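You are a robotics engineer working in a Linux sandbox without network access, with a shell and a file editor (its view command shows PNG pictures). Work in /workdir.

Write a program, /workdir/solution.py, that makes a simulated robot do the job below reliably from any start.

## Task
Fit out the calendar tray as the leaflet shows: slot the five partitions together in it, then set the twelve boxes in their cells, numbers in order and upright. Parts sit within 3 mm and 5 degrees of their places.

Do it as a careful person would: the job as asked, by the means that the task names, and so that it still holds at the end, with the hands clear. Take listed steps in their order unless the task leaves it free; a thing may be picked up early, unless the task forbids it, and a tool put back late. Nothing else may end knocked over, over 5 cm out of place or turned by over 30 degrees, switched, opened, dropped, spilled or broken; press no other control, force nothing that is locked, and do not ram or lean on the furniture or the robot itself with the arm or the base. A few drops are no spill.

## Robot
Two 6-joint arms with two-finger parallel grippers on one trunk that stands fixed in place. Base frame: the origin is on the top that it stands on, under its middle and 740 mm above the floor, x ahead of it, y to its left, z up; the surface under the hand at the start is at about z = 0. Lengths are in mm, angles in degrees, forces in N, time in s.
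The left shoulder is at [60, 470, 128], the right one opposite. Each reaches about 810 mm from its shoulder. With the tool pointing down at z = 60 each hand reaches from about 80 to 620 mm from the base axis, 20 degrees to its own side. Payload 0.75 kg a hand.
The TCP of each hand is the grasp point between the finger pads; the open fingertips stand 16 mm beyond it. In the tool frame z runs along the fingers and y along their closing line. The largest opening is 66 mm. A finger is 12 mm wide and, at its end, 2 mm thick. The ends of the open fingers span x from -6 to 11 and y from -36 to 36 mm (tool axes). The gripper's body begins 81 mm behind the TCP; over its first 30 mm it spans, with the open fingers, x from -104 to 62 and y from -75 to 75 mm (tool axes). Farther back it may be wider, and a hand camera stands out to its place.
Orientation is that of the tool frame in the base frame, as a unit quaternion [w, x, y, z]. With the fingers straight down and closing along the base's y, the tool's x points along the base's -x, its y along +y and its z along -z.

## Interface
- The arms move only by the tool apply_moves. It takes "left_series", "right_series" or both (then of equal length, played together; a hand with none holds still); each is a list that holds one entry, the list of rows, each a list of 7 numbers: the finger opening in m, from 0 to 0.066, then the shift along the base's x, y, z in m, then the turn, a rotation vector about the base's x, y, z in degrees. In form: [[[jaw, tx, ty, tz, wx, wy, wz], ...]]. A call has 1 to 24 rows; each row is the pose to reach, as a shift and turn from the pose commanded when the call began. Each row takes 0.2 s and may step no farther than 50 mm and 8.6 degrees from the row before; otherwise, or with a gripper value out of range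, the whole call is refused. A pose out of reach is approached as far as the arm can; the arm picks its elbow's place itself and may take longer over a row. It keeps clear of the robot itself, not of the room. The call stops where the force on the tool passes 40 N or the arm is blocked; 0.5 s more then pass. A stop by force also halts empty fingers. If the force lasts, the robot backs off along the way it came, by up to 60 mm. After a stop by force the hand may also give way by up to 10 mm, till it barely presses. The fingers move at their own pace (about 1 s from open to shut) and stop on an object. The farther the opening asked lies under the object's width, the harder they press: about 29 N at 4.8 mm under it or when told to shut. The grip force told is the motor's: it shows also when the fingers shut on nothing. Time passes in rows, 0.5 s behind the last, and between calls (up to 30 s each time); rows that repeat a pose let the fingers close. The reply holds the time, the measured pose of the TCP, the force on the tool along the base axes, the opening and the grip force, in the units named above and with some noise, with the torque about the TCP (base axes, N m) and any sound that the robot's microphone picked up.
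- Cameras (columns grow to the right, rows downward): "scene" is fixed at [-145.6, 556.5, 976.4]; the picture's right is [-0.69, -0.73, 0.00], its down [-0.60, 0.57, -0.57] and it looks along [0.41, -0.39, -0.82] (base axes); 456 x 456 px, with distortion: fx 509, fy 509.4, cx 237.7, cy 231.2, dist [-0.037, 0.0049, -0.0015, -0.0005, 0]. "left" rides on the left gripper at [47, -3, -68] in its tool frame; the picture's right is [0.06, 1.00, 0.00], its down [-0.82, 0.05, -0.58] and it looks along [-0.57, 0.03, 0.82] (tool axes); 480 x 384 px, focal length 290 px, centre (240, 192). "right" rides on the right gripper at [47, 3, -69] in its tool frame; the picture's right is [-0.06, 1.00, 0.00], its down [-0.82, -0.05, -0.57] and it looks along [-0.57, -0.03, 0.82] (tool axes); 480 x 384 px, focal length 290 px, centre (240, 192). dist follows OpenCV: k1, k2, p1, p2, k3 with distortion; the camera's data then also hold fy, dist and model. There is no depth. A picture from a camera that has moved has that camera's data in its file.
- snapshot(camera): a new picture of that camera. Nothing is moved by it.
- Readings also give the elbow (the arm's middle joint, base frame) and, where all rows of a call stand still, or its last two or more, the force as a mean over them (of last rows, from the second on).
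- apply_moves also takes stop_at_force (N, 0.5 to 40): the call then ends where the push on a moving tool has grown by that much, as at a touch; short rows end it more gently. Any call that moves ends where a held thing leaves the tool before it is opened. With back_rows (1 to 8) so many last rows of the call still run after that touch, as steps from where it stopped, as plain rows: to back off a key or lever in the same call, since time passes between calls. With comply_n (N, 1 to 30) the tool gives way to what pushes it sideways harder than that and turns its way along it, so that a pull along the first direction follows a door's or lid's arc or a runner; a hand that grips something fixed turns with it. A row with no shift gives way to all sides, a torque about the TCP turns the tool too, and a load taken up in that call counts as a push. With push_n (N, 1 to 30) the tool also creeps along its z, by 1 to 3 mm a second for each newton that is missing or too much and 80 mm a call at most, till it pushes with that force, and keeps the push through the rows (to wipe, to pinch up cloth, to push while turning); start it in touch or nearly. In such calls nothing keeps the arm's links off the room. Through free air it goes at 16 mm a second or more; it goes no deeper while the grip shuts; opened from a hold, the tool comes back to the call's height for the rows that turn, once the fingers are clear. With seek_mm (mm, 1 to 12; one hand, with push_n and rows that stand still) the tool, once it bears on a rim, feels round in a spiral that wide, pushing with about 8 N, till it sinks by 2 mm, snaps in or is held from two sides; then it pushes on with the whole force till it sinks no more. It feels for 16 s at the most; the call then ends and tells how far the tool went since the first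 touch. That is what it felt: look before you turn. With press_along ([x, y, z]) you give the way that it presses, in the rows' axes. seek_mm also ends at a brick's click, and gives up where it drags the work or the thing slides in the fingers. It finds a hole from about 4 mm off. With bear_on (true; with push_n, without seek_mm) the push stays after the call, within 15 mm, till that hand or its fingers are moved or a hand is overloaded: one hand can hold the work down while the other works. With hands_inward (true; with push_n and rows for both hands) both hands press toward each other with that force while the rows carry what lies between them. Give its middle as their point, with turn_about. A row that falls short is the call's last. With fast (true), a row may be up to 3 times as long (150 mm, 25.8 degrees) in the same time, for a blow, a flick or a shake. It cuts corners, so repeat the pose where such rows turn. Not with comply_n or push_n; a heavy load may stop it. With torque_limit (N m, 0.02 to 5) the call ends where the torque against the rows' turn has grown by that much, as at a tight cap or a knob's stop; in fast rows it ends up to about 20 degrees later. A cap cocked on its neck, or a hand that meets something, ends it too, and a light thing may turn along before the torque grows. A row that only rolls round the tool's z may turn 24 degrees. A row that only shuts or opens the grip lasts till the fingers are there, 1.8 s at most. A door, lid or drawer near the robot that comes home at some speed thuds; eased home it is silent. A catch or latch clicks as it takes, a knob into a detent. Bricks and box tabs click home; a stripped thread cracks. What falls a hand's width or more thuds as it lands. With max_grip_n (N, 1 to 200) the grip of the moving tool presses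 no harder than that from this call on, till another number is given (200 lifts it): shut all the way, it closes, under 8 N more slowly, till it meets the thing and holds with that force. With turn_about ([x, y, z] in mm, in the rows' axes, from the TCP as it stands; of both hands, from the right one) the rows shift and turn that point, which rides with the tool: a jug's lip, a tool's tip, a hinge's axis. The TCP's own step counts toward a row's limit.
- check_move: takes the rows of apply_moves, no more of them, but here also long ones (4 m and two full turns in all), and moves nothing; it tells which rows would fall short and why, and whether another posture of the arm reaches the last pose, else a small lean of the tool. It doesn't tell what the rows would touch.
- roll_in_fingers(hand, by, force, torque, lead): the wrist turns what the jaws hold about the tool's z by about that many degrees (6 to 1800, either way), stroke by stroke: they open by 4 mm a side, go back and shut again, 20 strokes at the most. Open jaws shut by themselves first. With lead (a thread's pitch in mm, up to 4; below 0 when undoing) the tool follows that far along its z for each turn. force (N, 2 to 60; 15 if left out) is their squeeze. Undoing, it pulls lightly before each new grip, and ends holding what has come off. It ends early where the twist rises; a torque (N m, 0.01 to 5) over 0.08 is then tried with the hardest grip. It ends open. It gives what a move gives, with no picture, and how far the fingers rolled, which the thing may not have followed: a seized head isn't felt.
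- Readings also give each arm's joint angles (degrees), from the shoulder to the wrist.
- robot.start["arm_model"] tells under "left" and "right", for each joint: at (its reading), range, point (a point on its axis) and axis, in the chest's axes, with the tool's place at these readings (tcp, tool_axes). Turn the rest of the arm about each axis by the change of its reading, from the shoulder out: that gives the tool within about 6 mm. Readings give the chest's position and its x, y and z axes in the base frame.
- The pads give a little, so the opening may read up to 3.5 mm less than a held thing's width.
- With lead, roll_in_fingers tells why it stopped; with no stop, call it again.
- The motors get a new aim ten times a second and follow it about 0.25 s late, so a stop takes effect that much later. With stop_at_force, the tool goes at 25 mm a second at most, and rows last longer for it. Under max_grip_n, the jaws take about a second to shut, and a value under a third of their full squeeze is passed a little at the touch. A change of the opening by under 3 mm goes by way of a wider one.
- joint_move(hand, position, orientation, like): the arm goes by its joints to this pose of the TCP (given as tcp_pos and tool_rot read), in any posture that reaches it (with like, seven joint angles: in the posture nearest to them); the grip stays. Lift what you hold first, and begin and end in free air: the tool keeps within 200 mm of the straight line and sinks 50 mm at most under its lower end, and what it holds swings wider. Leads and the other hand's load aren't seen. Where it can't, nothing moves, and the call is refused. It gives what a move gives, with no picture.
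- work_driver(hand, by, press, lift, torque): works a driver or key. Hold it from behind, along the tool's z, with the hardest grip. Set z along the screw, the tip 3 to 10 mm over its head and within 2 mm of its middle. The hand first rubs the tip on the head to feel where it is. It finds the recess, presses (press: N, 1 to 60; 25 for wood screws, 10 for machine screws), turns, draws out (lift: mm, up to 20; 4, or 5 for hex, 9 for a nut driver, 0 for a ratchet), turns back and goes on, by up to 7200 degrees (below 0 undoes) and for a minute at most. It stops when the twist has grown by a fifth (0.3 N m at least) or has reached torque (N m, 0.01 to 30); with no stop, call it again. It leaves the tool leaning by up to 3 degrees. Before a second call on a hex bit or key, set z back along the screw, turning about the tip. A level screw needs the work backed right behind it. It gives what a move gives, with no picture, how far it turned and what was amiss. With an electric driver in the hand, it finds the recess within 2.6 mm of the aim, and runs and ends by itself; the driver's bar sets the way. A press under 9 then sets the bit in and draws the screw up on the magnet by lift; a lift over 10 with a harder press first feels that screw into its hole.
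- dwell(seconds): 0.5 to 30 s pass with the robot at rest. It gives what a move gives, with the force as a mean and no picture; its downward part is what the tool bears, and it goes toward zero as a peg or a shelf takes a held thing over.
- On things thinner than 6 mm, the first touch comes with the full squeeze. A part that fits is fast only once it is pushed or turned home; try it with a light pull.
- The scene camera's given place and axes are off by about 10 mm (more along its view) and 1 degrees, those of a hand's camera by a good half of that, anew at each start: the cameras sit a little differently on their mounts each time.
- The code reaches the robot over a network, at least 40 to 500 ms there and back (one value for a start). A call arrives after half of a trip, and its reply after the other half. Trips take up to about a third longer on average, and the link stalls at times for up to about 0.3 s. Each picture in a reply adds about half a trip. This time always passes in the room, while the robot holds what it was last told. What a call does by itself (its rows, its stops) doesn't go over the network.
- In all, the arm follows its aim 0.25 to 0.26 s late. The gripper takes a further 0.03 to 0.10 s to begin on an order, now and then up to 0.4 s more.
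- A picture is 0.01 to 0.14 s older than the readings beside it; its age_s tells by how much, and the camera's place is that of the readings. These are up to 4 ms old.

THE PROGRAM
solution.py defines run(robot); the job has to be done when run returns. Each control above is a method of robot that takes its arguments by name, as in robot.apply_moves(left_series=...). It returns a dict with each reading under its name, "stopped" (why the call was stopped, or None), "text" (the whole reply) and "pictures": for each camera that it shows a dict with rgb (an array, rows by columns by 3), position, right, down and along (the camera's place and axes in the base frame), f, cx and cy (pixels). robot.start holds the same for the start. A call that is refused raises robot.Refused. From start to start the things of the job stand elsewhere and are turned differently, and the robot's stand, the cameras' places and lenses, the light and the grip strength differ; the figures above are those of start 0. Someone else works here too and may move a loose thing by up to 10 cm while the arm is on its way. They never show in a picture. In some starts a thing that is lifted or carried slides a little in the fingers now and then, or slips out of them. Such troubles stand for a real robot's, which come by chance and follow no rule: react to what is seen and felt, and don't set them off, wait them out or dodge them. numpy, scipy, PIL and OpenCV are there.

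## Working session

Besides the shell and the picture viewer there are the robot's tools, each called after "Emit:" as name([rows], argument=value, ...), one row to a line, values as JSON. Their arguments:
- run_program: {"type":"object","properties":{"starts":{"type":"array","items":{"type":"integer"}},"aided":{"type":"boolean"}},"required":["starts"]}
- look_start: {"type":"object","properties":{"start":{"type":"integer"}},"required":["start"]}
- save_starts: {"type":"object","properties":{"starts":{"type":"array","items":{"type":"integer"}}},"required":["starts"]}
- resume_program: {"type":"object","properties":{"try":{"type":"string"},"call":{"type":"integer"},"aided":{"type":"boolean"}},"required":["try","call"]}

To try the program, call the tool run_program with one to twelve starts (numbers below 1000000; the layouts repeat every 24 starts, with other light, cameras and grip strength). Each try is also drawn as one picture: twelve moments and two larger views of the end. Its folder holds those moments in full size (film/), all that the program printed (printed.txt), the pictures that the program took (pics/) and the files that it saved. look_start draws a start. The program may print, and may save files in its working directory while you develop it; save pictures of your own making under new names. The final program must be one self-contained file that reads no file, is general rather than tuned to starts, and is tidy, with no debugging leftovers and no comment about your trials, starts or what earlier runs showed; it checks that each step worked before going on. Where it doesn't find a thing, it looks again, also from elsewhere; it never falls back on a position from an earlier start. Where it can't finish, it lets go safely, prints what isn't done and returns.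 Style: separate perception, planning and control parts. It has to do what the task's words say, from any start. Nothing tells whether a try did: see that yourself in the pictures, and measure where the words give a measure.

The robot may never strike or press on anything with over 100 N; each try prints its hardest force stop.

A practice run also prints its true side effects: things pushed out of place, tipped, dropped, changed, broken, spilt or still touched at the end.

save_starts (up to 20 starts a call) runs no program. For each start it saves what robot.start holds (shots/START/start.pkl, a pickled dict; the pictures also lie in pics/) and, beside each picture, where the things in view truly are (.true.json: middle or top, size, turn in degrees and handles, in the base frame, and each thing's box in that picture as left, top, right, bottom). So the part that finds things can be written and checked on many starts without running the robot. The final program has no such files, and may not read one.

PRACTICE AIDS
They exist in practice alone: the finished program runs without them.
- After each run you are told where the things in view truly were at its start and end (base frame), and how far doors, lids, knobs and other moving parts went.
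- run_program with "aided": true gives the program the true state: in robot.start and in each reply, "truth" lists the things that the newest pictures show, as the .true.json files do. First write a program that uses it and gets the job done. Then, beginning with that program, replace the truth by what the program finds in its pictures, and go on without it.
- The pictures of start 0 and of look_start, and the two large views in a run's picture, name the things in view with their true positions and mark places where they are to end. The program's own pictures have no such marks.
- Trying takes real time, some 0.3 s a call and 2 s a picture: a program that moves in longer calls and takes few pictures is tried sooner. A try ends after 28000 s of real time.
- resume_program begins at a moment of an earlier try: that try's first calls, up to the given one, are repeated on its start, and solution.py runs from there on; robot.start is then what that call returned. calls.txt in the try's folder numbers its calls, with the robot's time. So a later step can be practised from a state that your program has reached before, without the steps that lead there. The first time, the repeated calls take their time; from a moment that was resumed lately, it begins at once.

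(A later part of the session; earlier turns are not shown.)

```bash
cd /workdir; cat src/c_fit.py
```

```text
# =====================================================================================
# Perception: fitting solid models to the edges in pictures
# =====================================================================================

def colour_features(rgb):
    """Log brightness, red against blue, and green against both: differences ignore the light."""
    r, g, b = np.moveaxis(np.log(np.asarray(rgb, np.float32) + 12), -1, 0)
    return np.stack([(r + g + b) / 3, r - b, g - (r + b) / 2], axis=-1)


class Frame:
    """A pose that a fit may adjust; with a shape, a body that shows in pictures."""

    def __init__(self, placed, shape=None):
        self.pose = placed
        self.shape = shape


class View:
    """A picture, the frame that carries its camera, and the pixels that the robot covers."""

    def __init__(self, picture, carrier, mount, tint=0):
        self.picture, self.carrier, self.mount, self.tint = picture, carrier, mount, tint
        self.rgb = np.ascontiguousarray(picture["rgb"])
        self.focal, self.centre = picture["f"], np.array([picture["cx"], picture["cy"]]) - 0.5
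        self.smooth = cv2.GaussianBlur(self.rgb.astype(np.float32), (0, 0), 0.6)
        self.covered = np.zeros(self.rgb.shape[:2], np.uint8)

    @property
    def camera(self):
        return self.carrier.pose @ self.mount

    @cached_property
    def materials(self):
        """The likeliest material at each pixel."""
        features, misfits = colour_features(self.smooth) - self.tint, []
        for material in MATERIALS[:UNKNOWN]:
            vividness = np.abs(material - MATERIALS[GREY])[1:].max()
            tolerance = np.float32([0.35, 0.07 + 0.22 * vividness, 0.025 + 0.13 * vividness])
            misfits.append(np.square(features - material) @ tolerance ** -2 + 2 * np.log(tolerance).sum())
        return np.argmin(misfits, axis=0)

    def project(self, points):
        """Pixels and depths of points of the base frame."""
        local = apply(inverse(self.camera), points)
        depth = local[..., 2]
        return self.centre + self.focal * local[..., :2] / np.maximum(depth, 1)[..., None], depth

    def rays(self, pixels):
        """Directions through pixels, scaled to unit depth."""
        flat = (np.asarray(pixels, float) - self.centre) / self.focal
        return np.concatenate([flat, np.ones_like(flat[..., :1])], -1) @ self.camera[:3, :3].T

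    def at_height(self, pixels, height):
        origin, rays = self.camera[:3, 3], self.rays(pixels)
        return origin + rays * ((height - origin[2]) / np.minimum(rays[..., 2:], -1e-3))

    def shows(self, pixels, border=2):
        height, width = self.covered.shape
        u, v = np.moveaxis(np.rint(np.clip(pixels, -1, 9999)).astype(int), -1, 0)
        inside = (u >= border) & (u < width - border) & (v >= border) & (v < height - border)
        return inside & (self.covered[v.clip(0, height - 1), u.clip(0, width - 1)] == 0)

    def cover(self, placed, shape, margin):
        """Leaves out the pixels of these solids, and `margin` more around them."""
        for solid in shape:
            pixels, depth = self.project(apply(placed, solid.corners))
            if depth.max() > 1:
                hull = cv2.convexHull(np.rint(pixels.clip(-2e4, 2e4)).astype(np.int32))
                cv2.fillConvexPoly(self.covered, hull, 1)
                cv2.polylines(self.covered, [hull], True, 1, 2 * margin)

    def cover_fingers(self, opening):
        self.covered[:] = 0
        self.cover(self.carrier.pose, finger_shape(opening) + finger_mounts(opening), 4)

    def colours(self, pixels):
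        """Interpolated colours at an array (rows, columns, 2) of pixels."""
        return cv2.remap(self.smooth, np.asarray(pixels, np.float32), None, cv2.INTER_LINEAR,
                         borderMode=cv2.BORDER_REPLICATE)


Hits = namedtuple("Hits", "depth material normal body")


def cast_rays(view, pixels, bodies):
    """What the model holds at each pixel; the table where no body is."""
    origin, rays = view.camera[:3, 3], view.rays(pixels)
    hits = Hits(np.full(len(rays), 1e6), np.full(len(rays), WOOD),
                np.tile([0.0, 0.0, 1.0], (len(rays), 1)), np.full(len(rays), -1))
    for index, body in enumerate(bodies):
        start, turn = apply(inverse(body.pose), origin), body.pose[:3, :3]
        local = rays @ turn
        for solid in body.shape:
            corners, depth = view.project(apply(body.pose, solid.corners))
            if depth.max() < 1:
                continue
            near = np.arange(len(rays))
            if depth.min() > 1:
                (left, top), (right, bottom) = corners.min(0), corners.max(0)
                near = np.flatnonzero((pixels[:, 0] >= left) & (pixels[:, 0] <= right)
                                      & (pixels[:, 1] >= top) & (pixels[:, 1] <= bottom))
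            if not len(near):
                continue
            slope = local[near] @ solid.normals.T
            slope[np.abs(slope) < 1e-9] = 1e-9
            crossing = (solid.offsets - solid.normals @ start) / slope
            entries = np.where(slope < 0, crossing, -np.inf)
            entry, leave = entries.max(1), np.where(slope > 0, crossing, np.inf).min(1)
            struck = (entry > 0) & (entry < leave) & (entry < hits.depth[near])
            near = near[struck]
            hits.depth[near], hits.material[near], hits.body[near] = entry[struck], solid.material, index
            hits.normal[near] = solid.normals[entries[struck].argmax(1)] @ turn.T
    return hits


class EdgeSamples:
    """Points on the visible edges of a body in one view, with the picture's edges near each."""

    CANDIDATES = 4

    def __init__(self, view, body, scene, reach, spacing):
        self.view, self.body = view, body
        self._place_points(spacing)
        self._keep_visible(scene)
        self.found = np.zeros((len(self.points), self.CANDIDATES))
        self.quality = np.zeros_like(self.found)
        if len(self.points):
            self._search(reach)

    def _place_points(self, spacing):
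        edges = np.concatenate([solid.edges for solid in self.body.shape])
        depth = self.view.project(apply(self.body.pose, edges))[1]
        lengths = np.linalg.norm(edges[:, 1] - edges[:, 0], axis=1)
        counts = (lengths * self.view.focal / np.maximum(depth.mean(1), 60) / spacing).astype(int)
        self.edge = np.repeat(np.arange(len(edges)), counts)
        self.along = np.concatenate([(np.arange(count) + 0.5) / max(count, 1) for count in counts])
        direction = edges[self.edge, 1] - edges[self.edge, 0]
        self.points = edges[self.edge, 0] + direction * self.along[:, None]
        self.pixels, self.depth = self.view.project(apply(self.body.pose, self.points))
        tangent = self.view.project(apply(self.body.pose, self.points + unit(direction)))[0] - self.pixels
        self.normal = unit(tangent)[:, ::-1] * (1, -1)
        stretch = np.linalg.norm(tangent, axis=1)
        self.weight = np.minimum(1, stretch * self.depth / self.view.focal)
        from_end = np.minimum(self.along, 1 - self.along) * lengths[self.edge] * stretch
        self._keep((self.depth > 20) & (from_end > 1.5) & self.view.shows(self.pixels, 4))

    def _keep(self, chosen):
        for name in ("edge", "along", "points", "pixels", "depth", "normal", "weight"):
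            setattr(self, name, getattr(self, name)[chosen])

    def _keep_visible(self, scene):
        count, offsets = len(self.points), np.array([-0.05, 0.05, -2.0, 2.0])
        probes = self.pixels + offsets[:, None, None] * self.normal
        hits = cast_rays(self.view, probes.reshape(-1, 2), scene)
        depth, material, owner = (a.reshape(4, count) for a in (hits.depth, hits.material, hits.body))
        normal = hits.normal.reshape(4, count, 3)
        own = (owner[:2] == scene.index(self.body)) & (np.abs(depth[:2] - self.depth) < 1.0)
        visible = own.any(0) & (depth[:2].min(0) > self.depth - 1.0)
        crease = material[0] == material[1]
        folded = np.sum(normal[0] * normal[1], -1) < 0.8
        clean = (material[0] == material[2]) & (material[1] == material[3])
        clean &= ~crease | (np.sum(normal[:2] * normal[2:], -1).min(0) > 0.8)
        useful = ~crease | (folded & (material[0] != BLACK) & (material[0] != WOOD))
        chosen = visible & clean & useful & (material[:2] != UNKNOWN).all(0)
        self._keep(chosen)
        self.sides, self.upright = material[:2, chosen].T, np.abs(normal[:2, chosen, 2].T) < 0.5
        self.crease = crease[chosen]
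        self.weight = self.weight * np.where(self.crease, 0.5, 1.0)

    def _misfit(self, step, expected):
        """How unlike the expected one a colour step is; wood may lie in a shadow."""
        tolerance = np.array([0.4, 0.13, 0.08]) + np.array([0.15, 0.3, 0.3]) * np.abs(expected)
        misfit = ((step - expected) / tolerance) ** 2
        shaded = ((self.sides == WOOD) @ (1, -1))[:, None] * (step - expected)[..., 0] > 0
        return np.where(shaded, np.minimum(misfit[..., 0], 5), misfit[..., 0]) + misfit[..., 1:].sum(-1)

    def _search(self, reach):
        """Finds the colour steps across each edge and rates them by the materials expected."""
        offsets = np.arange(-reach - 2, reach + 3.0)
        line = self.pixels[:, None] + offsets[None, :, None] * self.normal[:, None]
        aside = self.normal[:, None, ::-1] * (1, -1)
        profile = sum(self.view.colours(line + k * aside) for k in (-1, 0, 1)) / 3
        features = colour_features(profile)
        step = features[:, 4:] - features[:, :-4]
        slope = np.linalg.norm(profile[:, 2:] - profile[:, :-2], axis=2)
        before, peak, after = slope[:, :-2], slope[:, 1:-1], slope[:, 2:]
        lit = MATERIALS[self.sides[:, 1]] - MATERIALS[self.sides[:, 0]]
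        dim = lit + np.outer(self.upright @ (-1, 1), SHADE)
        fitting = np.minimum(self._misfit(step, lit[:, None]), self._misfit(step, dim[:, None]) + 2)
        shadow = np.sum((step / np.array([0.6, 0.13, 0.08])) ** 2, -1)
        odds = np.clip(np.minimum(shadow, 9) - fitting + 1, -30, 30) / 2
        contrast = peak / (profile[:, 2:-2].mean(2) + 25)
        quality = np.clip((contrast - 0.03) / 0.12, 0, 1) / (1 + np.exp(-odds))
        quality *= (peak >= before) & (peak > after) & self.view.shows(line[:, 2:-2])
        place = offsets[2:-2] + 0.5 * (before - after) / np.minimum(before - 2 * peak + after, -1e-6)
        best = np.argsort(-quality, axis=1)[:, :self.CANDIDATES]
        self.quality = np.take_along_axis(quality, best, 1)
        self.found = np.where(self.quality > 0, np.take_along_axis(place, best, 1), 0)

    def gradients(self):
        """How far each point moves across its edge, in pixels per mm of the base frame."""
        view = self.view
        inward = -np.sum(self.normal * (self.pixels - view.centre), 1) / view.focal
        return np.c_[self.normal, inward] * (view.focal / self.depth)[:, None] @ view.camera[:3, :3].T

    def jacobian(self, frame):
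        gradient = self.gradients() @ frame.pose[:3, :3]
        local = apply(inverse(frame.pose) @ self.body.pose, self.points)
        return np.c_[gradient, np.cross(local, gradient) * RAD]

    def matched(self, within=1.0):
        """For each point, whether a fitting edge lies where the model has it."""
        return np.any((np.abs(self.found) < within) & (self.quality > 0.2), axis=1)


Prior = namedtuple("Prior", "frame expected covariance parent", defaults=[None])


class Fit:
    """Adjusts the frames that have priors till the chosen bodies' edges lie on the pictures'.

    `sights` lists (view, body, scene): the scene holds all bodies that may hide or back an edge.
    """

    PIXEL_NOISE = 0.9
    CLUTTER = 0.12

    def __init__(self, sights, priors):
        self.sights, self.priors = sights, priors
        self.frames = list(dict.fromkeys(prior.frame for prior in priors))
        self.samples, self.covariance = [], None

    def _slot(self, frame):
        start = 6 * self.frames.index(frame)
        return slice(start, start + 6)

    def _prior_system(self):
        size = 6 * len(self.frames)
        stiffness, pull = np.zeros((size, size)), np.zeros(size)
        for frame, expected, covariance, parent in self.priors:
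            relative = frame.pose if parent is None else inverse(parent.pose) @ frame.pose
            jacobian = np.zeros((6, size))
            jacobian[:, self._slot(frame)] = np.eye(6)
            if parent in self.frames:
                jacobian[:, self._slot(parent)] = -step_transfer(relative)
            weighted = jacobian.T @ np.linalg.inv(covariance)
            stiffness += weighted @ jacobian
            pull -= weighted @ step_between(expected, relative)
        return stiffness, pull

    def _measure(self, reach, spacing):
        self.samples = [EdgeSamples(*sight, reach, spacing) for sight in self.sights]
        blocks = []
        for samples in self.samples:
            block = np.zeros((len(samples.points), 6 * len(self.frames)))
            for frame, sign in ((samples.body, 1), (samples.view.carrier, -1)):
                if frame in self.frames:
                    block[:, self._slot(frame)] += sign * samples.jacobian(frame)
            blocks.append(block)
        self._jacobian = np.concatenate(blocks)
        self._found, self._quality, self._weight = (
            np.concatenate([getattr(samples, name) for samples in self.samples])
            for name in ("found", "quality", "weight"))
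        self._stiffness, self._pull = self._prior_system()

    def _support(self, step, blur):
        misses = self._found - (self._jacobian @ step)[:, None]
        return self._quality * np.exp(-0.5 * (misses / blur) ** 2)

    def _descend(self, step, blurs):
        for blur in blurs:
            support = self._support(step, blur)
            share = support / (support.sum(1, keepdims=True) + self.CLUTTER)
            share *= self._weight[:, None] / max(blur, self.PIXEL_NOISE) ** 2
            system = self._stiffness + self._jacobian.T @ (self._jacobian * share.sum(1)[:, None])
            step = np.linalg.solve(system, self._pull + self._jacobian.T @ (share * self._found).sum(1))
        self.covariance = np.linalg.inv(system)
        return step

    def _merit(self, step):
        evidence = self._weight @ np.log1p(self._support(step, 1.0).max(1) / self.CLUTTER)
        return 0.5 * evidence - 0.5 * step @ self._stiffness @ step + self._pull @ step

    def _best_guesses(self, reach, blur, count=2500, kept=10):
        """The steps drawn from the priors under which most edges find a partner."""
        covariance = np.linalg.inv(self._stiffness)
        draws = np.random.default_rng(0).standard_normal((count, len(covariance)))
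        draws[0] = 0
        steps = covariance @ self._pull + draws @ np.linalg.cholesky(covariance).T
        rows = np.arange(len(self._found))[::max(1, len(self._found) // 400)]
        grid = np.arange(-reach - 8, reach + 9.0)
        table = (self._quality[rows, :, None]
                 * np.exp(-0.5 * ((self._found[rows, :, None] - grid) / blur) ** 2)).max(1)
        moved = np.rint(steps @ self._jacobian[rows].T - grid[0]).astype(int).clip(0, len(grid) - 1)
        scores = table[np.arange(len(rows)), moved] @ self._weight[rows]
        return steps[np.argsort(-scores)[:kept]]

    def _move(self, step):
        for frame in self.frames:
            frame.pose = nudged(frame.pose, step[self._slot(frame)])

    def run(self, reach):
        """`reach`: how many pixels the model may be off at the start."""
        rest = np.zeros(6 * len(self.frames))
        while reach > 4:
            self._measure(int(reach), 7)
            blur = max(1.5, reach / 8)
            blurs = np.geomspace(blur, 1, 7)
            guesses = [rest, *self._best_guesses(int(reach), blur)]
            self._move(max((self._descend(guess, blurs) for guess in guesses), key=self._merit))
            reach /= 3.5
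        for blurs in ((1.5, 1.2, 1, 0.8, 0.8), (0.8, 0.6, 0.6, 0.6)):
            self._measure(4, 4)
            step = self._descend(rest, blurs)
            self._move(step)
        first = 0
        for samples in self.samples:
            last = first + len(samples.points)
            samples.found = samples.found - (self._jacobian[first:last] @ step)[:, None]
            first = last
        return self

    def agreement(self, body, view=None):
        """The share of a body's outline that the pictures confirm, and that outline's size."""
        chosen = [s for s in self.samples if s.body is body and view in (None, s.view)]
        total = sum(s.weight @ ~s.crease for s in chosen)
        return sum(s.weight @ (s.matched() & ~s.crease) for s in chosen) / max(total, 1), total

    def confirms(self, part, tray):
        """Whether the views bear out a part on the whole, and each of them it and the tray, as far as it shows them."""
        ratings = [self.agreement(body, view) for view, body, _ in self.sights if body in (part, tray)]
        return self.agreement(part)[0] > 0.6 and all(share > 0.42 or outline < 30 for share, outline in ratings)

    def spread_of(self, frame, parent=None):
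        """The covariance of a frame's pose, relative to another one if that is given."""
        jacobian = np.zeros((6, len(self.covariance)))
        jacobian[:, self._slot(frame)] = np.eye(6)
        if parent in self.frames:
            jacobian[:, self._slot(parent)] = -step_transfer(inverse(parent.pose) @ frame.pose)
        return jacobian @ self.covariance @ jacobian.T
```

```bash
cd /workdir; cat src/d_find.py src/d_find2.py
```

```text
# =====================================================================================
# Perception: finding the fingers, the tray and the parts
# =====================================================================================

MAP_CORNER, MAP_STEP, MAP_SIZE = np.array([-40.0, -720.0]), 2.0, (380, 720)
LOOKS_LIKE = {GREY: (GREY, WHITE), WHITE: (GREY, WHITE), RED: (RED,), GREEN: (GREEN,), BLUE: (BLUE,)}


class Part(Frame):
    """A partition or a box."""

    def __init__(self, kind, placed):
        super().__init__(placed, kind.shape)
        self.kind, self.seat = kind, None
        self.merit = self.agreement = 0.0

    @property
    def is_box(self):
        return self.kind.is_box

    @property
    def middle(self):
        return apply(self.pose, (0, 0, self.kind.size[2] / 2))


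def locate_camera(views, nominal):
    """Where a camera sits in the tool's frame, from the open fingers' outline in its views."""
    blend = dict(views[0].picture, rgb=np.mean([view.rgb for view in views], 0).astype(np.uint8))
    fingers, results = Frame(np.eye(4), finger_shape(WIDEST)), []
    for ahead in range(-18, 19, 6):
        camera = Frame(nudged(nominal, (0, 0, ahead, 0, 0, 0)))
        sights = [(View(blend, camera, np.eye(4)), fingers, [fingers])]
        Fit(sights, [Prior(camera, camera.pose, spread(3.5, 3.5, 3, 0.3, 0.3, 0.3))]).run(45)
        fit = Fit(sights, [Prior(camera, nominal, spread(3.5, 3.5, 7, 0.3, 0.3, 0.3))]).run(4)
        results.append((fit.agreement(fingers)[0], camera.pose))
    return max(results, key=lambda result: result[0])[1]


def table_tint(views):
    """A camera's brightness and colour cast, from the wood in the part of its pictures under it."""
    features = np.concatenate([colour_features(cv2.blur(view.rgb, (3, 3))[:160:4, ::4]).reshape(-1, 3)
                               for view in views])
    woody = np.abs(features[:, 1] - np.percentile(features[:, 1], 65)) < 0.1
    return np.median(features[woody], axis=0) - MATERIALS[WOOD]


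def from_above(view, values, height):
    """A picture's values laid out on the map of the table at a height; zero where it doesn't show."""
    lens = np.array([[view.focal, 0, view.centre[0]], [0, view.focal, view.centre[1]], [0, 0, 1]])
    plane = np.array([[MAP_STEP, 0, MAP_CORNER[0]], [0, MAP_STEP, MAP_CORNER[1]], [0, 0, height], [0, 0, 1]])
    laid = cv2.warpPerspective(np.float32(values * (view.covered == 0)), lens @ inverse(view.camera)[:3] @ plane,
                               MAP_SIZE, flags=cv2.INTER_LINEAR | cv2.WARP_INVERSE_MAP)
    near = np.zeros_like(laid)
    under = np.rint((view.camera[:2, 3] - MAP_CORNER) / MAP_STEP).astype(int)
    cv2.circle(near, under.tolist(), int(1.5 * view.camera[2, 3] / MAP_STEP), 1, -1)
    return laid * near


def footprints(view, colour, heights, closing=1):
    """The map's places over which a colour shows at all these heights."""
    shown = np.isin(view.materials, LOOKS_LIKE[colour])
    disc = cv2.getStructuringElement(cv2.MORPH_ELLIPSE, (closing, closing))
    layers = [cv2.morphologyEx(from_above(view, shown, height), cv2.MORPH_CLOSE, disc) for height in heights]
    return np.uint8(np.min(layers, axis=0) > (0.3 if colour == GREY else 0.7))


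def spot_tray(view):
    """The dark rectangle in a view that is most like the tray: its rating and pose."""
    evidence = np.select([view.materials == BLACK, view.materials == WOOD, view.materials == CREAM], [1, -1, 0], 0.2)
    laid = cv2.resize(from_above(view, evidence, RIM), None, fx=0.5, fy=0.5, interpolation=cv2.INTER_AREA)
    cells = np.moveaxis(np.mgrid[-44:45, -44:45][::-1], 0, -1) * 2 * MAP_STEP
    results = []
    for yaw in range(-180, 0, 6):
        beyond = np.max(np.abs(cells @ rotation((0, 0, yaw))[:2, :2]) - INSIDE / 2 - CARD, axis=-1)
        inside, around = beyond < 0, (beyond > 10) & (beyond < 35)
        pattern = np.float32(inside / inside.sum() - around / around.sum())
        _, rating, _, place = cv2.minMaxLoc(cv2.filter2D(laid, -1, pattern, borderType=cv2.BORDER_CONSTANT))
        results.append((rating, flat_pose(*(MAP_CORNER + (2 * np.array(place) + 0.5) * MAP_STEP), 0, yaw)))
    return max(results, key=lambda result: result[0])


def spot_boxes(view):
    """For each patch of a box's colour and size, the parts that it may be."""
    for colour, closing in itertools.product((RED, GREEN, BLUE, WHITE), (9, 3)):
        patches = footprints(view, colour, (BOX_HEIGHT - 1, BOX_HEIGHT / 2), closing)
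        patches = cv2.morphologyEx(patches, cv2.MORPH_OPEN, np.ones((3, 3)))
        for outline in cv2.findContours(patches, cv2.RETR_EXTERNAL, cv2.CHAIN_APPROX_SIMPLE)[0]:
            centre, sides, yaw = cv2.minAreaRect(outline)
            if 26 < MAP_STEP * min(sides) and MAP_STEP * max(sides) < 72:
                x, y = MAP_CORNER + MAP_STEP * np.array(centre)
                yield [Part(kind, flat_pose(x, y, 0, yaw + turn))
                       for kind in BOXES if kind.colour == colour for turn in (0, 90)]


def spot_partitions(view):
    """For each thin grey line, the partitions that it may be: either kind, from either end."""
    lines = footprints(view, GREY, RACK_FLOOR + np.array([14, 22, 30]))
    lines *= 1 - cv2.dilate(cv2.morphologyEx(lines, cv2.MORPH_OPEN, np.ones((9, 9))), np.ones((5, 5)))
    found = cv2.HoughLinesP(lines, 1, RAD, 40, minLineLength=100 / MAP_STEP, maxLineGap=14 / MAP_STEP)
    points = MAP_CORNER + MAP_STEP * np.argwhere(lines)[:, ::-1]
    ends = MAP_CORNER + MAP_STEP * np.reshape([] if found is None else found, (-1, 2, 2))
    for a, b in sorted(ends, key=lambda pair: -np.linalg.norm(pair[1] - pair[0])):
        direction = unit(b - a)
        along, across = ((points - (a + b) / 2) @ np.c_[direction, direction[::-1] * (1, -1)]).T
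        on_line = (np.abs(across) < 7) & (np.abs(along) < 170)
        if on_line.sum() > 40:
            own, points = points[on_line], points[~on_line]
            centre, direction = own.mean(0), np.linalg.eigh(np.cov(own.T))[1][:, 1]
            first, last = np.percentile((own - centre) @ direction, (0.5, 99.5))
            yaw = math.degrees(math.atan2(direction[1], direction[0]))
            yield [Part(kind, flat_pose(*(centre + direction * middle), RACK_FLOOR, yaw)) for kind in (LONG, SHORT)
                   for middle in (first + kind.size[0] / 2, last - kind.size[0] / 2)]


def seen_materials(view, part, scene):
    """The picture's materials where the model shows the part's body, and its knob; and mm^2 a sample."""
    corners, depth = view.project(apply(part.pose, np.concatenate([solid.corners for solid in part.shape])))
    low, high = corners.min(0).clip(0, 1000).astype(int), corners.max(0).clip(0, 1000).astype(int)
    step = max(1, round(math.sqrt(np.prod(high - low) / 4000)))
    pixels = np.mgrid[low[0]:high[0] + 1:step, low[1]:high[1] + 1:step].reshape(2, -1).T
    pixels = pixels[view.shows(pixels)]
    hits, seen = cast_rays(view, pixels, scene), view.materials[pixels[:, 1], pixels[:, 0]]
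    own = hits.body == scene.index(part)
    return (seen[own & (hits.material != WOOD)], seen[own & (hits.material == WOOD)],
            (step * depth.mean() / view.focal) ** 2)


def rate_part(view, part, scene, fit):
    """The merit is the area that the part explains, as far as its outline and its knob are confirmed."""
    body, knob, sample = seen_materials(view, part, scene)
    part.agreement, outline = fit.agreement(part, view)
    area = sample * (np.isin(body, LOOKS_LIKE[part.kind.colour]).sum() - np.sum(body == WOOD))
    knobbed = np.isin(knob, (WOOD, CREAM)).sum() / max(len(knob), 1) if part.is_box else 1
    part.merit = area * part.agreement ** 2 * min(1, knobbed / 0.9) ** 2 if outline > 15 else 0


def fit_part(view, part, others, leeway):
    """Fits a standing part that may be `leeway` mm off, and rates the result."""
    scene = [part, *others]
    along, yaw = (leeway, leeway) if part.is_box else (1.5 * leeway, leeway / 3)
    reach = 2.5 * leeway * view.focal / max(view.project(part.middle)[1], 60)
    fit = Fit([(view, part, scene)], [Prior(part, part.pose, spread(along, leeway, 2, 0.5, 0.5, yaw))])
    rate_part(view, part, scene, fit.run(min(max(reach, 4), 40)))
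    return part


def lookalikes(part):
    """The parts of this one's colour, in the ways that they could stand in its place."""
    if part.is_box:
        return [Part(kind, part.pose @ flat_pose(0, 0, 0, turn))
                for kind in BOXES if kind.colour == part.kind.colour for turn in (0, 90)]
    return [Part(kind, part.pose @ pose((along, 0, 0))) for kind in (LONG, SHORT) for along in (0, -15, 15, -30, 30)]


def identify(view, options, others):
    """The part that explains the picture best, among the options and those near the best of them."""
    rated = []
    for _ in range(2):
        fitted = [fit_part(view, part, others, leeway=4) for part in options]
        turned = [Part(part.kind, part.pose @ flat_pose(0, 0, 0, 180))
                  for part in fitted if part.is_box and part.agreement > 0.4]
        rated += fitted + [fit_part(view, part, others, leeway=0.5) for part in turned]
        best = max(rated, key=lambda part: part.merit)
        if not 0.4 < best.agreement < 0.93:
            break
        options = lookalikes(best)
    return best


def shown_share(view, part):
    """The share of a part's extent that lies in the picture and beside the fingers."""
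    grid = np.mgrid[-0.5:0.5:5j, -0.5:0.5:3j, 0:1:2j].reshape(3, -1).T * part.kind.size
    pixels, depth = view.project(apply(part.pose, grid))
    return np.mean(view.shows(pixels) & (depth > 20))


def overlap(a, b):
    """Whether two standing parts would be in each other's place."""
    outlines = [(part.pose[:2, 3].tolist(), (part.kind.size[:2] + (-8, -8 if part.is_box else 8)).tolist(),
                 yaw_of(part.pose)) for part in (a, b)]
    return cv2.rotatedRectangleIntersection(*outlines)[0] != cv2.INTERSECT_NONE


def foot_heights(part, target):
    """How high the corners of a part's foot stand over its place."""
    foot = rectangle(*np.outer(part.kind.size[:2], (-0.5, 0.5)), 0)
    return apply(inverse(target) @ part.pose, foot)[:, 2]


def has_entered(part, target):
    """Whether a part's whole foot is past the edges on which it could catch."""
    return (foot_heights(part, target).max() < CARD_HEIGHT - (5 if part.is_box else 3)
            and np.linalg.norm(step_between(target, part.pose)[:2]) < 4)


def sits_at(part, target):
    miss = step_between(target, part.pose)
    return (np.linalg.norm(miss[:2]) < 2.8 and abs(miss[5]) < 4
            and foot_heights(part, target).max() < (5 if part.is_box else 4) and miss[2] < 3)


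def credible(part):
    return part.agreement > 0.55 and part.merit > (600 if part.is_box else 200)


def clearness(view, options):
    """Rates how wholly and from how near a view shows what may be any of these parts."""
    distance = np.linalg.norm(options[0].middle - view.camera[:3, 3])
    return min(shown_share(view, part) for part in options) - distance / 1500


def over_tray(point, tray):
    return np.all(np.abs(apply(inverse(tray.pose), point)[:2]) < INSIDE / 2 + 6 * CARD)


def find_parts(views, known, tray):
    """The parts that the views show standing on the table besides the known ones, each from its best view."""
    sightings = [(view, options) for view in views for options in (*spot_boxes(view), *spot_partitions(view))]
    found = []
    for view, options in sorted(sightings, key=lambda sighting: -clearness(*sighting)):
        if not over_tray(options[-1].middle, tray) and not any(overlap(options[-1], other) for other in known + found):
            part = identify(view, options, [tray, *known, *found])
            if credible(part) and not any(overlap(part, other) for other in known + found):
                found.append(part)
    return found

# =====================================================================================
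# Perception: finding a box that has fallen, however it lies
# =====================================================================================

class Evidence:
    """How far each pixel of a view speaks for a thing of this colour that the scene doesn't hold."""

    def __init__(self, view, colour, scene):
        size = view.covered.shape
        hits = cast_rays(view, np.indices(size)[::-1].reshape(2, -1).T, scene)
        known = np.isin(hits.material, (*LOOKS_LIKE[colour], UNKNOWN)).reshape(size)
        self.view, self.depth = view, hits.depth.reshape(size)
        self.value = np.where(np.isin(view.materials, LOOKS_LIKE[colour]), np.where(known, 0.1, 1), -1)

    def at(self, points):
        """The values at points of the base frame; zero where they are hidden."""
        pixels, depth = self.view.project(points)
        u, v = np.moveaxis(np.rint(pixels).clip(0, np.array(self.value.shape[::-1]) - 1).astype(int), -1, 0)
        return self.value[v, u] * (self.view.shows(pixels) & (depth < self.depth[v, u] + 3))


def spot_strays(evidences):
    """The places, the likeliest first, where the views show about a box's bulk of unexplained colour."""
    heights = (22, 42, 62)
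    totals = [sum(from_above(each.view, each.value, height) for each in evidences) for height in heights]
    ratings = np.array([cv2.blur(total, (13, 13)) - 1.5 * cv2.blur(total.clip(0), (55, 55)) for total in totals])
    while ratings.max() > 0.2:
        level, row, column = np.unravel_index(ratings.argmax(), ratings.shape)
        ratings[:, max(row - 25, 0):row + 25, max(column - 25, 0):column + 25] = 0
        yield np.r_[MAP_CORNER + MAP_STEP * np.array([column, row]), heights[level]]


def fit_bulk(evidences, size, near, count=2000):
    """The pose, about its middle, of the block that explains most of the evidence near a point."""
    rng = np.random.default_rng(0)
    face = np.mgrid[0.5:0.5:1j, -0.42:0.42:4j, -0.42:0.42:4j].reshape(3, -1).T
    points = np.concatenate([side * np.roll(face, axis, 1) for axis in range(3) for side in (-1, 1)])
    normals, points = 2 * points * (np.abs(points) == 0.5) / size, points * size
    turns, centres = Rotation.random(count, rng), near + rng.normal(0, (6, 6, 12), (count, 3))
    for unrest in np.geomspace(1, 0.1, 20):
        turns = Rotation.from_rotvec(rng.normal(0, 12 * unrest, (count, 3)), degrees=True) * turns
        centres = centres + rng.normal(0, 5 * unrest, (count, 3))
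        axes = turns.as_matrix().transpose(0, 2, 1)
        placed, outward = centres[:, None] + points @ axes, normals @ axes
        scores = -0.05 * np.sum(placed[..., 2] < -2, axis=1)
        for evidence in evidences:
            facing = outward @ unit(evidence.view.camera[:3, 3] - near)
            scores += np.sum(facing.clip(0) * evidence.at(placed), axis=1)
        best = np.argsort(-scores)[:count // 20].repeat(20)
        turns, centres = turns[best], centres[best]
    return pose(centres[0], turns[0].as_matrix())


def fit_fallen(views, part, others):
    """Fits a box in all its ways to move, and rates it by the area that it explains."""
    scene, carriers = [part, *others], [view.carrier.pose for view in views]
    priors = [Prior(part, part.pose, spread(3, 3, 3, 5, 5, 5)),
              *(Prior(view.carrier, view.carrier.pose, spread(1, 1, 1, 0.1, 0.1, 0.1)) for view in views)]
    part.agreement, outline = Fit([(view, part, scene) for view in views], priors).run(12).agreement(part)
    for view, carrier in zip(views, carriers):
        body, knob, sample = seen_materials(view, part, scene)
        wrong = 3 * np.sum(body == WOOD) + 3 * np.isin(knob, (WOOD, CREAM), invert=True).sum()
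        part.merit += sample * (np.isin(body, LOOKS_LIKE[part.kind.colour]).sum() - wrong) * part.agreement * (outline > 40)
        view.carrier.pose = carrier
    return part


def identify_fallen(evidences, kind, near, others):
    """The box near a point, turned in the way that explains the views best."""
    bulk = fit_bulk(evidences, kind.size, near)
    options = [Part(kind, bulk @ pose(turn=turn) @ pose((0, 0, -BOX_HEIGHT / 2)))
               for turn in Rotation.create_group("O").as_matrix()]
    return max((fit_fallen([each.view for each in evidences], part, others) for part in options),
               key=lambda part: part.merit)
```

```bash
cd /workdir; cat src/e_calibration.py src/e_world.py src/f_kinematics.py
```

```text
# =====================================================================================
# Perception: where the hands truly are
# =====================================================================================

class Calibration:
    """A Kalman filter over each arm's errors and the tray's pose, fed by pictures of the tray.

    An arm's errors: its base's pose, its joints' offsets, the sag of shoulder and elbow,
    the tool's pose on the wrist, and what is left at the posture of its latest picture.
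    """

    ARM_SPREAD = np.array([2, 2, 2, 0.3, 0.3, 0.3, 1.3, 1.3, 1.6, 2.6, 1.6, 2.6, 1, 0.3,
                           0.7, 0.7, 0.7, 0.3, 0.3, 0.3, 0.5, 0.5, 0.5, 0.2, 0.2, 0.1])
    TRAY_SPREAD = np.array([15, 15, 0.3, 0.05, 0.05, 4])

    def __init__(self, kinematics):
        self.kinematics, count = kinematics, len(self.ARM_SPREAD)
        self.slots = {side: np.arange(count) + i * count for i, side in enumerate(kinematics)}
        self.covariance = spread(*self.ARM_SPREAD, *self.ARM_SPREAD, *self.TRAY_SPREAD)
        self.errors = np.zeros(2 * count)
        self.tray = Frame(pose((0, 0, -100)), TRAY)
        for side in kinematics:
            position = self._jacobian(side, np.array([45, 10, 80, 0, 90, 45.0]), relative=False)[:3]
            gain = self.covariance @ position.T
            self.covariance -= gain @ np.linalg.solve(position @ gain + spread(4, 4, 4), gain.T)

    def _joint_errors(self, side, joints, errors):
        upper = np.sin(RAD * (joints[..., 1:2] + self.kinematics[side].crank))
        fore = np.sin(RAD * (joints[..., 1:2] + joints[..., 2:3]))
        return errors[6:12] + errors[12] * 0.75 * (upper + fore) * np.eye(6)[1] + errors[13] * fore * np.eye(6)[2]

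    def _mountings(self, side, errors):
        shoulder = pose(self.kinematics[side].shoulder)
        return nudged(shoulder, errors[:6]) @ inverse(shoulder), nudged(np.eye(4), errors[14:20] + errors[20:])

    def hand(self, side, joints, errors=None):
        """The tool's true pose at these readings of the joints."""
        errors = self.errors[self.slots[side]] if errors is None else errors
        base, tool = self._mountings(side, errors)
        return base @ self.kinematics[side].forward(joints + self._joint_errors(side, joints, errors)) @ tool

    def joints(self, side, hands):
        """The readings at which the tool truly has this pose, or these poses."""
        errors = self.errors[self.slots[side]]
        base, tool = self._mountings(side, errors)
        true = self.kinematics[side].solve(inverse(base) @ hands @ inverse(tool))
        return true - self._joint_errors(side, true - errors[6:12], errors)

    def _jacobian(self, side, joints, relative=True):
        """How the errors move the hand, or move it against the tray."""
        errors, here = self.errors[self.slots[side]], self.hand(side, joints)
        jacobian = np.zeros((6, len(self.covariance)))
        for slot, change in zip(self.slots[side], 0.01 * np.eye(len(errors))):
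            jacobian[:, slot] = step_between(here, self.hand(side, joints, errors + change)) / 0.01
        if relative:
            jacobian[:, -6:] = -step_transfer(inverse(self.tray.pose) @ here)
        return jacobian

    def expect(self, view):
        """Puts a view where the filter has it and gives the prior for fitting it to the tray."""
        local = self.slots[view.side][20:]
        self.errors[local] = self.covariance[local] = self.covariance[:, local] = 0
        self.covariance[local, local] = self.ARM_SPREAD[20:] ** 2
        view.carrier.pose = self.hand(view.side, view.joints)
        jacobian = self._jacobian(view.side, view.joints)
        return Prior(view.carrier, view.carrier.pose, jacobian @ self.covariance @ jacobian.T)

    def learn(self, view, fit):
        """Takes up what a fit has found about the hand's pose against the tray."""
        before, seen = self.covariance, inverse(self.tray.pose) @ view.carrier.pose
        jacobian = self._jacobian(view.side, view.joints)
        expected = jacobian @ before @ jacobian.T
        gain = before @ jacobian.T @ np.linalg.inv(expected)
        for _ in range(3):
            step = gain @ step_between(self.hand(view.side, view.joints), self.tray.pose @ seen)
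            self.errors += step[:-6]
            self.tray.pose = nudged(self.tray.pose, step[-6:])
        self.covariance = before - gain @ (expected - fit.spread_of(view.carrier)) @ gain.T

    def anchor(self):
        """Takes the tray's pose as exact from now on, so that all else is known against it."""
        shared = self.covariance[:, -6:]
        self.covariance = self.covariance - shared @ np.linalg.solve(shared[-6:], shared.T)


# =====================================================================================
# Perception: what is known of the table
# =====================================================================================

class World:
    """The tray, the leaflet, the parts and the hands, as the pictures so far have shown them."""

    def __init__(self, arms):
        self.arms = arms
        self.calibration = Calibration({arm.side: arm.kinematics for arm in arms})
        self.tray, self.leaflet, self.parts, self.racks = self.calibration.tray, None, [], []
        self.last_seen = {}

    def hand(self, arm):
        return self.calibration.hand(arm.side, arm.joints)

    def place_of(self, seat):
        return self.tray.pose @ seat.pose

    def free_seats(self, kinds=KINDS):
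        return [seat for seat in SEATS if seat.kind in kinds and all(part.seat is not seat for part in self.parts)]

    def loose(self):
        return [part for part in self.parts if not part.seat]

    def bodies(self):
        return [self.tray, *self.parts]

    def surroundings(self):
        """The leaflet, the wall behind it, the robot's mast and the arms' bases."""
        posts = [((0, 0), 24, 900), ((0, 0), 42, 100), *((arm.kinematics.shoulder, 60, 160) for arm in self.arms)]
        fixed = [Frame(np.eye(4), [block((at[0] - half, at[0] + half), (at[1] - half, at[1] + half), (0, top), UNKNOWN)
                                   for at, half, top in posts])]
        if self.leaflet:
            foot = flat_pose(*self.leaflet.pose[:2, 3], 0, yaw_of(self.leaflet.pose))
            fixed += [Frame(self.leaflet.pose, [block((-210, 210), (0, 150), (0, 297), UNKNOWN)]),
                      Frame(foot, [block((-900, 900), (205, 500), (0, 900), UNKNOWN)])]
        return fixed

    def bare_spots(self, part):
        """Places before and behind the tray with room for a box."""
        obstacles = Obstacles(self.others(part) + self.surroundings() + self.racks)
        spots = apply(self.tray.pose, [(x, y, 10) for x in range(-200, 201, 25) for y in (-190, -165, -140, 140, 160)])
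        return [spot[:2] for spot in spots if obstacles.distance(spot[None]) > 44]

    def view(self, arm, picture):
        """A hand's picture, without what the hands hide."""
        view = View(picture, Frame(self.hand(arm)), arm.mount, arm.tint)
        view.side, view.joints = arm.side, arm.joints
        view.cover_fingers(arm.opening)
        for other in self.arms:
            if other is not arm and view.project(self.hand(other)[:3, 3])[1] > 150:
                view.cover(self.hand(other), finger_shape(other.opening), 4)
        return view

    def refresh(self, views):
        for view in views:
            view.carrier.pose = self.calibration.hand(view.side, view.joints)

    def fittings(self):
        """The tray and the partitions in it: what the hands are measured against."""
        return [self.tray, *(part for part in self.parts if part.seat and not part.is_box)]

    def calibrate(self, view):
        """Learns from a view of the tray where the hand is; tells whether the view confirmed the tray."""
        fit = Fit([(view, body, self.bodies()) for body in self.fittings()], [self.calibration.expect(view)]).run(45)
        agreement, outline = fit.agreement(self.tray)
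        if agreement > 0.7 and outline > 60:
            self.calibration.learn(view, fit)
        self.refresh([view])
        return agreement > 0.7 and outline > 60

    def find_tray(self, views):
        spotted = sorted(((*spot_tray(view), view) for view in views), key=lambda spot: -spot[0])
        for index, (_, self.tray.pose, view) in enumerate(spotted[:6]):
            if self.calibrate(view):
                for rating, _, other in spotted[index + 1:]:
                    if rating > 0.8:
                        self.calibrate(other)
                return True
        return False

    def find_leaflet(self, views):
        leaflet = Frame(self.tray.pose @ pose((0, 205, 4), rotation((-30, 0, 0))), LEAFLET)
        prior = Prior(leaflet, leaflet.pose, spread(15, 15, 1, 2, 0.2, 3))
        Fit([(view, leaflet, [leaflet, *self.bodies()]) for view in views], [prior]).run(40)
        self.leaflet = leaflet

    def note_racks(self):
        """The racks lie under the partitions as these stand at first."""
        self.racks = [Frame(part.pose, [block(part.kind.size[0] * np.array([-0.4, 0.4]), (-38, 38),
                                              (-RACK_FLOOR, RACK_HEIGHT - RACK_FLOOR), UNKNOWN)])
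                      for part in self.parts if not part.is_box]

    def others(self, part):
        return [body for body in self.bodies() if body is not part]

    def refine(self, view, part):
        """Fits a standing part where it is believed to be; tells whether it is there."""
        for leeway in (3, 7):
            trial = fit_part(view, Part(part.kind, part.pose), self.others(part), leeway)
            if trial.agreement > (0.7 if part.is_box else 0.6):
                part.pose = trial.pose
                return True
        return False

    def recognise(self, view, part):
        """Finds out anew what a loose part is and how it stands; if it is gone, what else the view shows."""
        best = fit_part(view, identify(view, lookalikes(part), self.others(part)), self.others(part), leeway=2)
        if best.agreement < 0.7 or not credible(best):
            self.update([view], doubted=part)
            return False
        part.kind, part.shape, part.pose = best.kind, best.shape, best.pose
        return True

    def forget(self, part, near):
        self.parts.remove(part)
        self.last_seen[part.kind] = np.array([*near[:2], 30])

    def update(self, views, doubted=None):
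        """Forgets the loose parts that aren't where the views should show them, and finds those not known."""
        for part in self.loose():
            clear = [view for view in views if clearness(view, [part]) > 0.7]
            if part is doubted or clear and not any(self.refine(view, part) for view in clear):
                self.forget(part, part.middle)
        self.parts += find_parts(views, self.parts, self.tray)

    def evidences(self, views, kind):
        return [Evidence(view, kind.colour, self.bodies() + self.surroundings()) for view in views]

    def add_fallen(self, views, kind, near):
        """The box of this kind that the views show lying near a point; None if they show none."""
        part = identify_fallen(self.evidences(views, kind), kind, near, self.bodies())
        if not credible(part):
            return None
        self.parts.append(part)
        return part

    def _fit_load(self, arm, views, leeway, swing):
        """Fits the hands to the tray and the load to its hand, in which it may have swung, and slid by `leeway` mm."""
        part, scene = arm.load, self.bodies()
        priors = [self.calibration.expect(view) for view in views]
        held = turned_about(PINCH, (0, swing, 0)) @ inverse(arm.grip)
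        part.pose = views[0].carrier.pose @ held
        sliding = (spread(leeway, 0.4, leeway, 0.5 * leeway, 2 * leeway, 2 * leeway) if part.is_box
                   else spread(leeway, 0.3, leeway, 0.5, leeway, 0.3))
        transfer = step_transfer(pose(-PINCH) @ held)
        priors.append(Prior(part, held, transfer @ sliding @ transfer.T, views[0].carrier))
        fit = Fit([(view, body, scene) for view in views for body in (part, *self.fittings())], priors)
        return fit.run(min(8 * leeway, 45))

    def _fit_seated(self, part, views, leeway):
        """Fits the hands to the tray and a part to its place there, over which it may stand by `leeway` mm."""
        priors = [self.calibration.expect(view) for view in views]
        tilts = np.minimum(leeway / (RAD * part.kind.size[1::-1]), 4 if part.is_box else (0.7, 4))
        priors.append(Prior(part, part.pose, spread(1, 1, leeway, *tilts, 2 if part.is_box else 0.3)))
        sights = [(view, body, self.bodies()) for view in views for body in dict.fromkeys((part, *self.fittings()))]
        return Fit(sights, priors).run(min(8 * leeway, 45))

    def measure_seated(self, part, views):
        """Measures a part that has been let go in the tray; tells whether the views showed it there."""
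        last = part.pose
        for part.pose, leeway in ((self.place_of(part.seat), 2), (last, 6)):
            fit = self._fit_seated(part, views, leeway)
            if fit.agreement(part)[0] > 0.65 and fit.confirms(part, self.tray):
                return True
        part.pose = last
        return False

    def track(self, arm, views):
        """Measures the hands and the load, the holding hand's view first; tells whether the views agreed."""
        for leeway, swing in ((3, 0), (7, 0), (7, 15), (7, -15)):
            fit = self._fit_load(arm, views, leeway, swing)
            if fit.confirms(arm.load, self.tray):
                for view in views:
                    self.calibration.learn(view, fit)
                arm.grip = inverse(arm.load.pose) @ self.hand(arm)
                return True
        arm.load.pose = self.hand(arm) @ inverse(arm.grip)
        return False


# =====================================================================================
# Planning: the arms' kinematics
# =====================================================================================

DOWN = np.diag([-1.0, 1.0, -1.0])
MOVING_JOINTS = [0, 1, 3, 4, 5, 6]


def hand_pose(x, y, z, yaw, lean=0.0):
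    """The fingers point down, or by `lean` toward where the camera looks; it looks toward `yaw`."""
    return pose((x, y, z), rotation((0, 0, yaw)) @ rotation((0, -lean, 0)) @ DOWN)


class Kinematics:
    """Closed forms for one arm, with the elbow up. The left arm mirrors the right one."""

    def __init__(self, model, chest):
        points, tcp = np.array(model["point"]), np.array(model["tcp"])
        upper = points[3] - points[1]
        self.shoulder = points[1] + np.round(chest)
        self.lengths = [np.linalg.norm(v) for v in (upper, points[5] - points[3], tcp - points[5])]
        self.crank = math.degrees(math.atan2(math.hypot(*upper[:2]), upper[2])) - model["at"][1]
        self.mirror = np.diag([1.0, round(model["axis"][0][2]), 1.0])
        self.limits = np.array(model["range"], float)[MOVING_JOINTS]
        self.limits[2, 0] = 20

    def joint_places(self, joints):
        """Shoulder, elbow and wrist."""
        swing, upper, fore = RAD * np.array([joints[0], joints[1] + self.crank, joints[1] + joints[2]])
        radial = self.mirror @ (math.cos(swing), math.sin(swing), 0)
        links = [length * (radial * math.sin(angle) + (0, 0, math.cos(angle)))
                 for length, angle in zip(self.lengths, (upper, fore))]
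        return np.cumsum([self.shoulder, *links], axis=0)

    def forward(self, joints):
        turn = rotation((0, 0, joints[0])) @ rotation((0, joints[1] + joints[2], 0)) @ rotation((0, 0, joints[3]))
        turn = self.mirror @ turn @ rotation((0, joints[4], 0)) @ rotation((0, 0, joints[5])) @ self.mirror
        return pose(self.joint_places(joints)[2] + self.lengths[2] * turn[:, 2], turn)

    def solve(self, hands):
        """The joint angles for one pose of the tool or for many; NaN where it is too far."""
        upper, fore, tool = self.lengths
        wrist = (hands[..., :3, 3] - tool * hands[..., :3, 2] - self.shoulder) @ self.mirror
        turn = self.mirror @ hands[..., :3, :3] @ self.mirror
        x, y, z = np.moveaxis(wrist, -1, 0)
        span, swing, slope = np.linalg.norm(wrist, axis=-1), np.arctan2(y, x), np.arctan2(np.hypot(x, y), z)
        with np.errstate(invalid="ignore"):
            raised = slope - np.arccos((upper ** 2 + span ** 2 - fore ** 2) / (2 * upper * span))
            pitch = slope + np.arccos((fore ** 2 + span ** 2 - upper ** 2) / (2 * fore * span))
        c, s, cp, sp = np.cos(swing), np.sin(swing), np.cos(pitch), np.sin(pitch)
        forearm = np.stack([c * cp, s * cp, -sp, -s, c, 0 * c, c * sp, s * sp, cp], -1)
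        rest = forearm.reshape(turn.shape) @ turn
        shoulder = raised - self.crank * RAD
        return np.stack([swing, shoulder, pitch - shoulder, np.arctan2(rest[..., 1, 2], rest[..., 0, 2]),
                         np.arccos(rest[..., 2, 2].clip(-1, 1)),
                         np.arctan2(rest[..., 2, 1], -rest[..., 2, 0])], -1) / RAD

    def within_reach(self, hand):
        """The pose, drawn toward the shoulder if it would stretch the elbow too far."""
        wrist = hand[:3, 3] - self.lengths[2] * hand[:3, 2] - self.shoulder
        farthest = np.linalg.norm(self.joint_places([0, 0, self.limits[2, 0] + 8])[2] - self.shoulder)
        return shifted(hand, unit(wrist) * min(0, farthest - np.linalg.norm(wrist)))

    def slack(self, joints):
        """How many degrees the joints stay within their ranges; negative where a pose is out of reach."""
        room = np.minimum(joints - self.limits[:, 0], self.limits[:, 1] - joints)
        room[..., 4] = np.minimum(room[..., 4], joints[..., 4] - 10)
        return np.nan_to_num(room.min(-1), nan=-99)

    def sweep(self, start, goal, shares):
        """Poses on the way between two: the tool swings round the shoulder and turns as the joints would."""
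        ends = np.array([start, goal])
        joints = self.solve(ends)
        x, y, z = (ends[:, :3, 3] - self.shoulder).T
        states = np.c_[np.hypot(x, y), np.arctan2(y, x), z, joints]
        return [pose(self.shoulder + (radius * math.cos(angle), radius * math.sin(angle), height),
                     self.forward(between)[:3, :3])
                for radius, angle, height, *between in states[0] + np.outer(shares, states[1] - states[0])]
```

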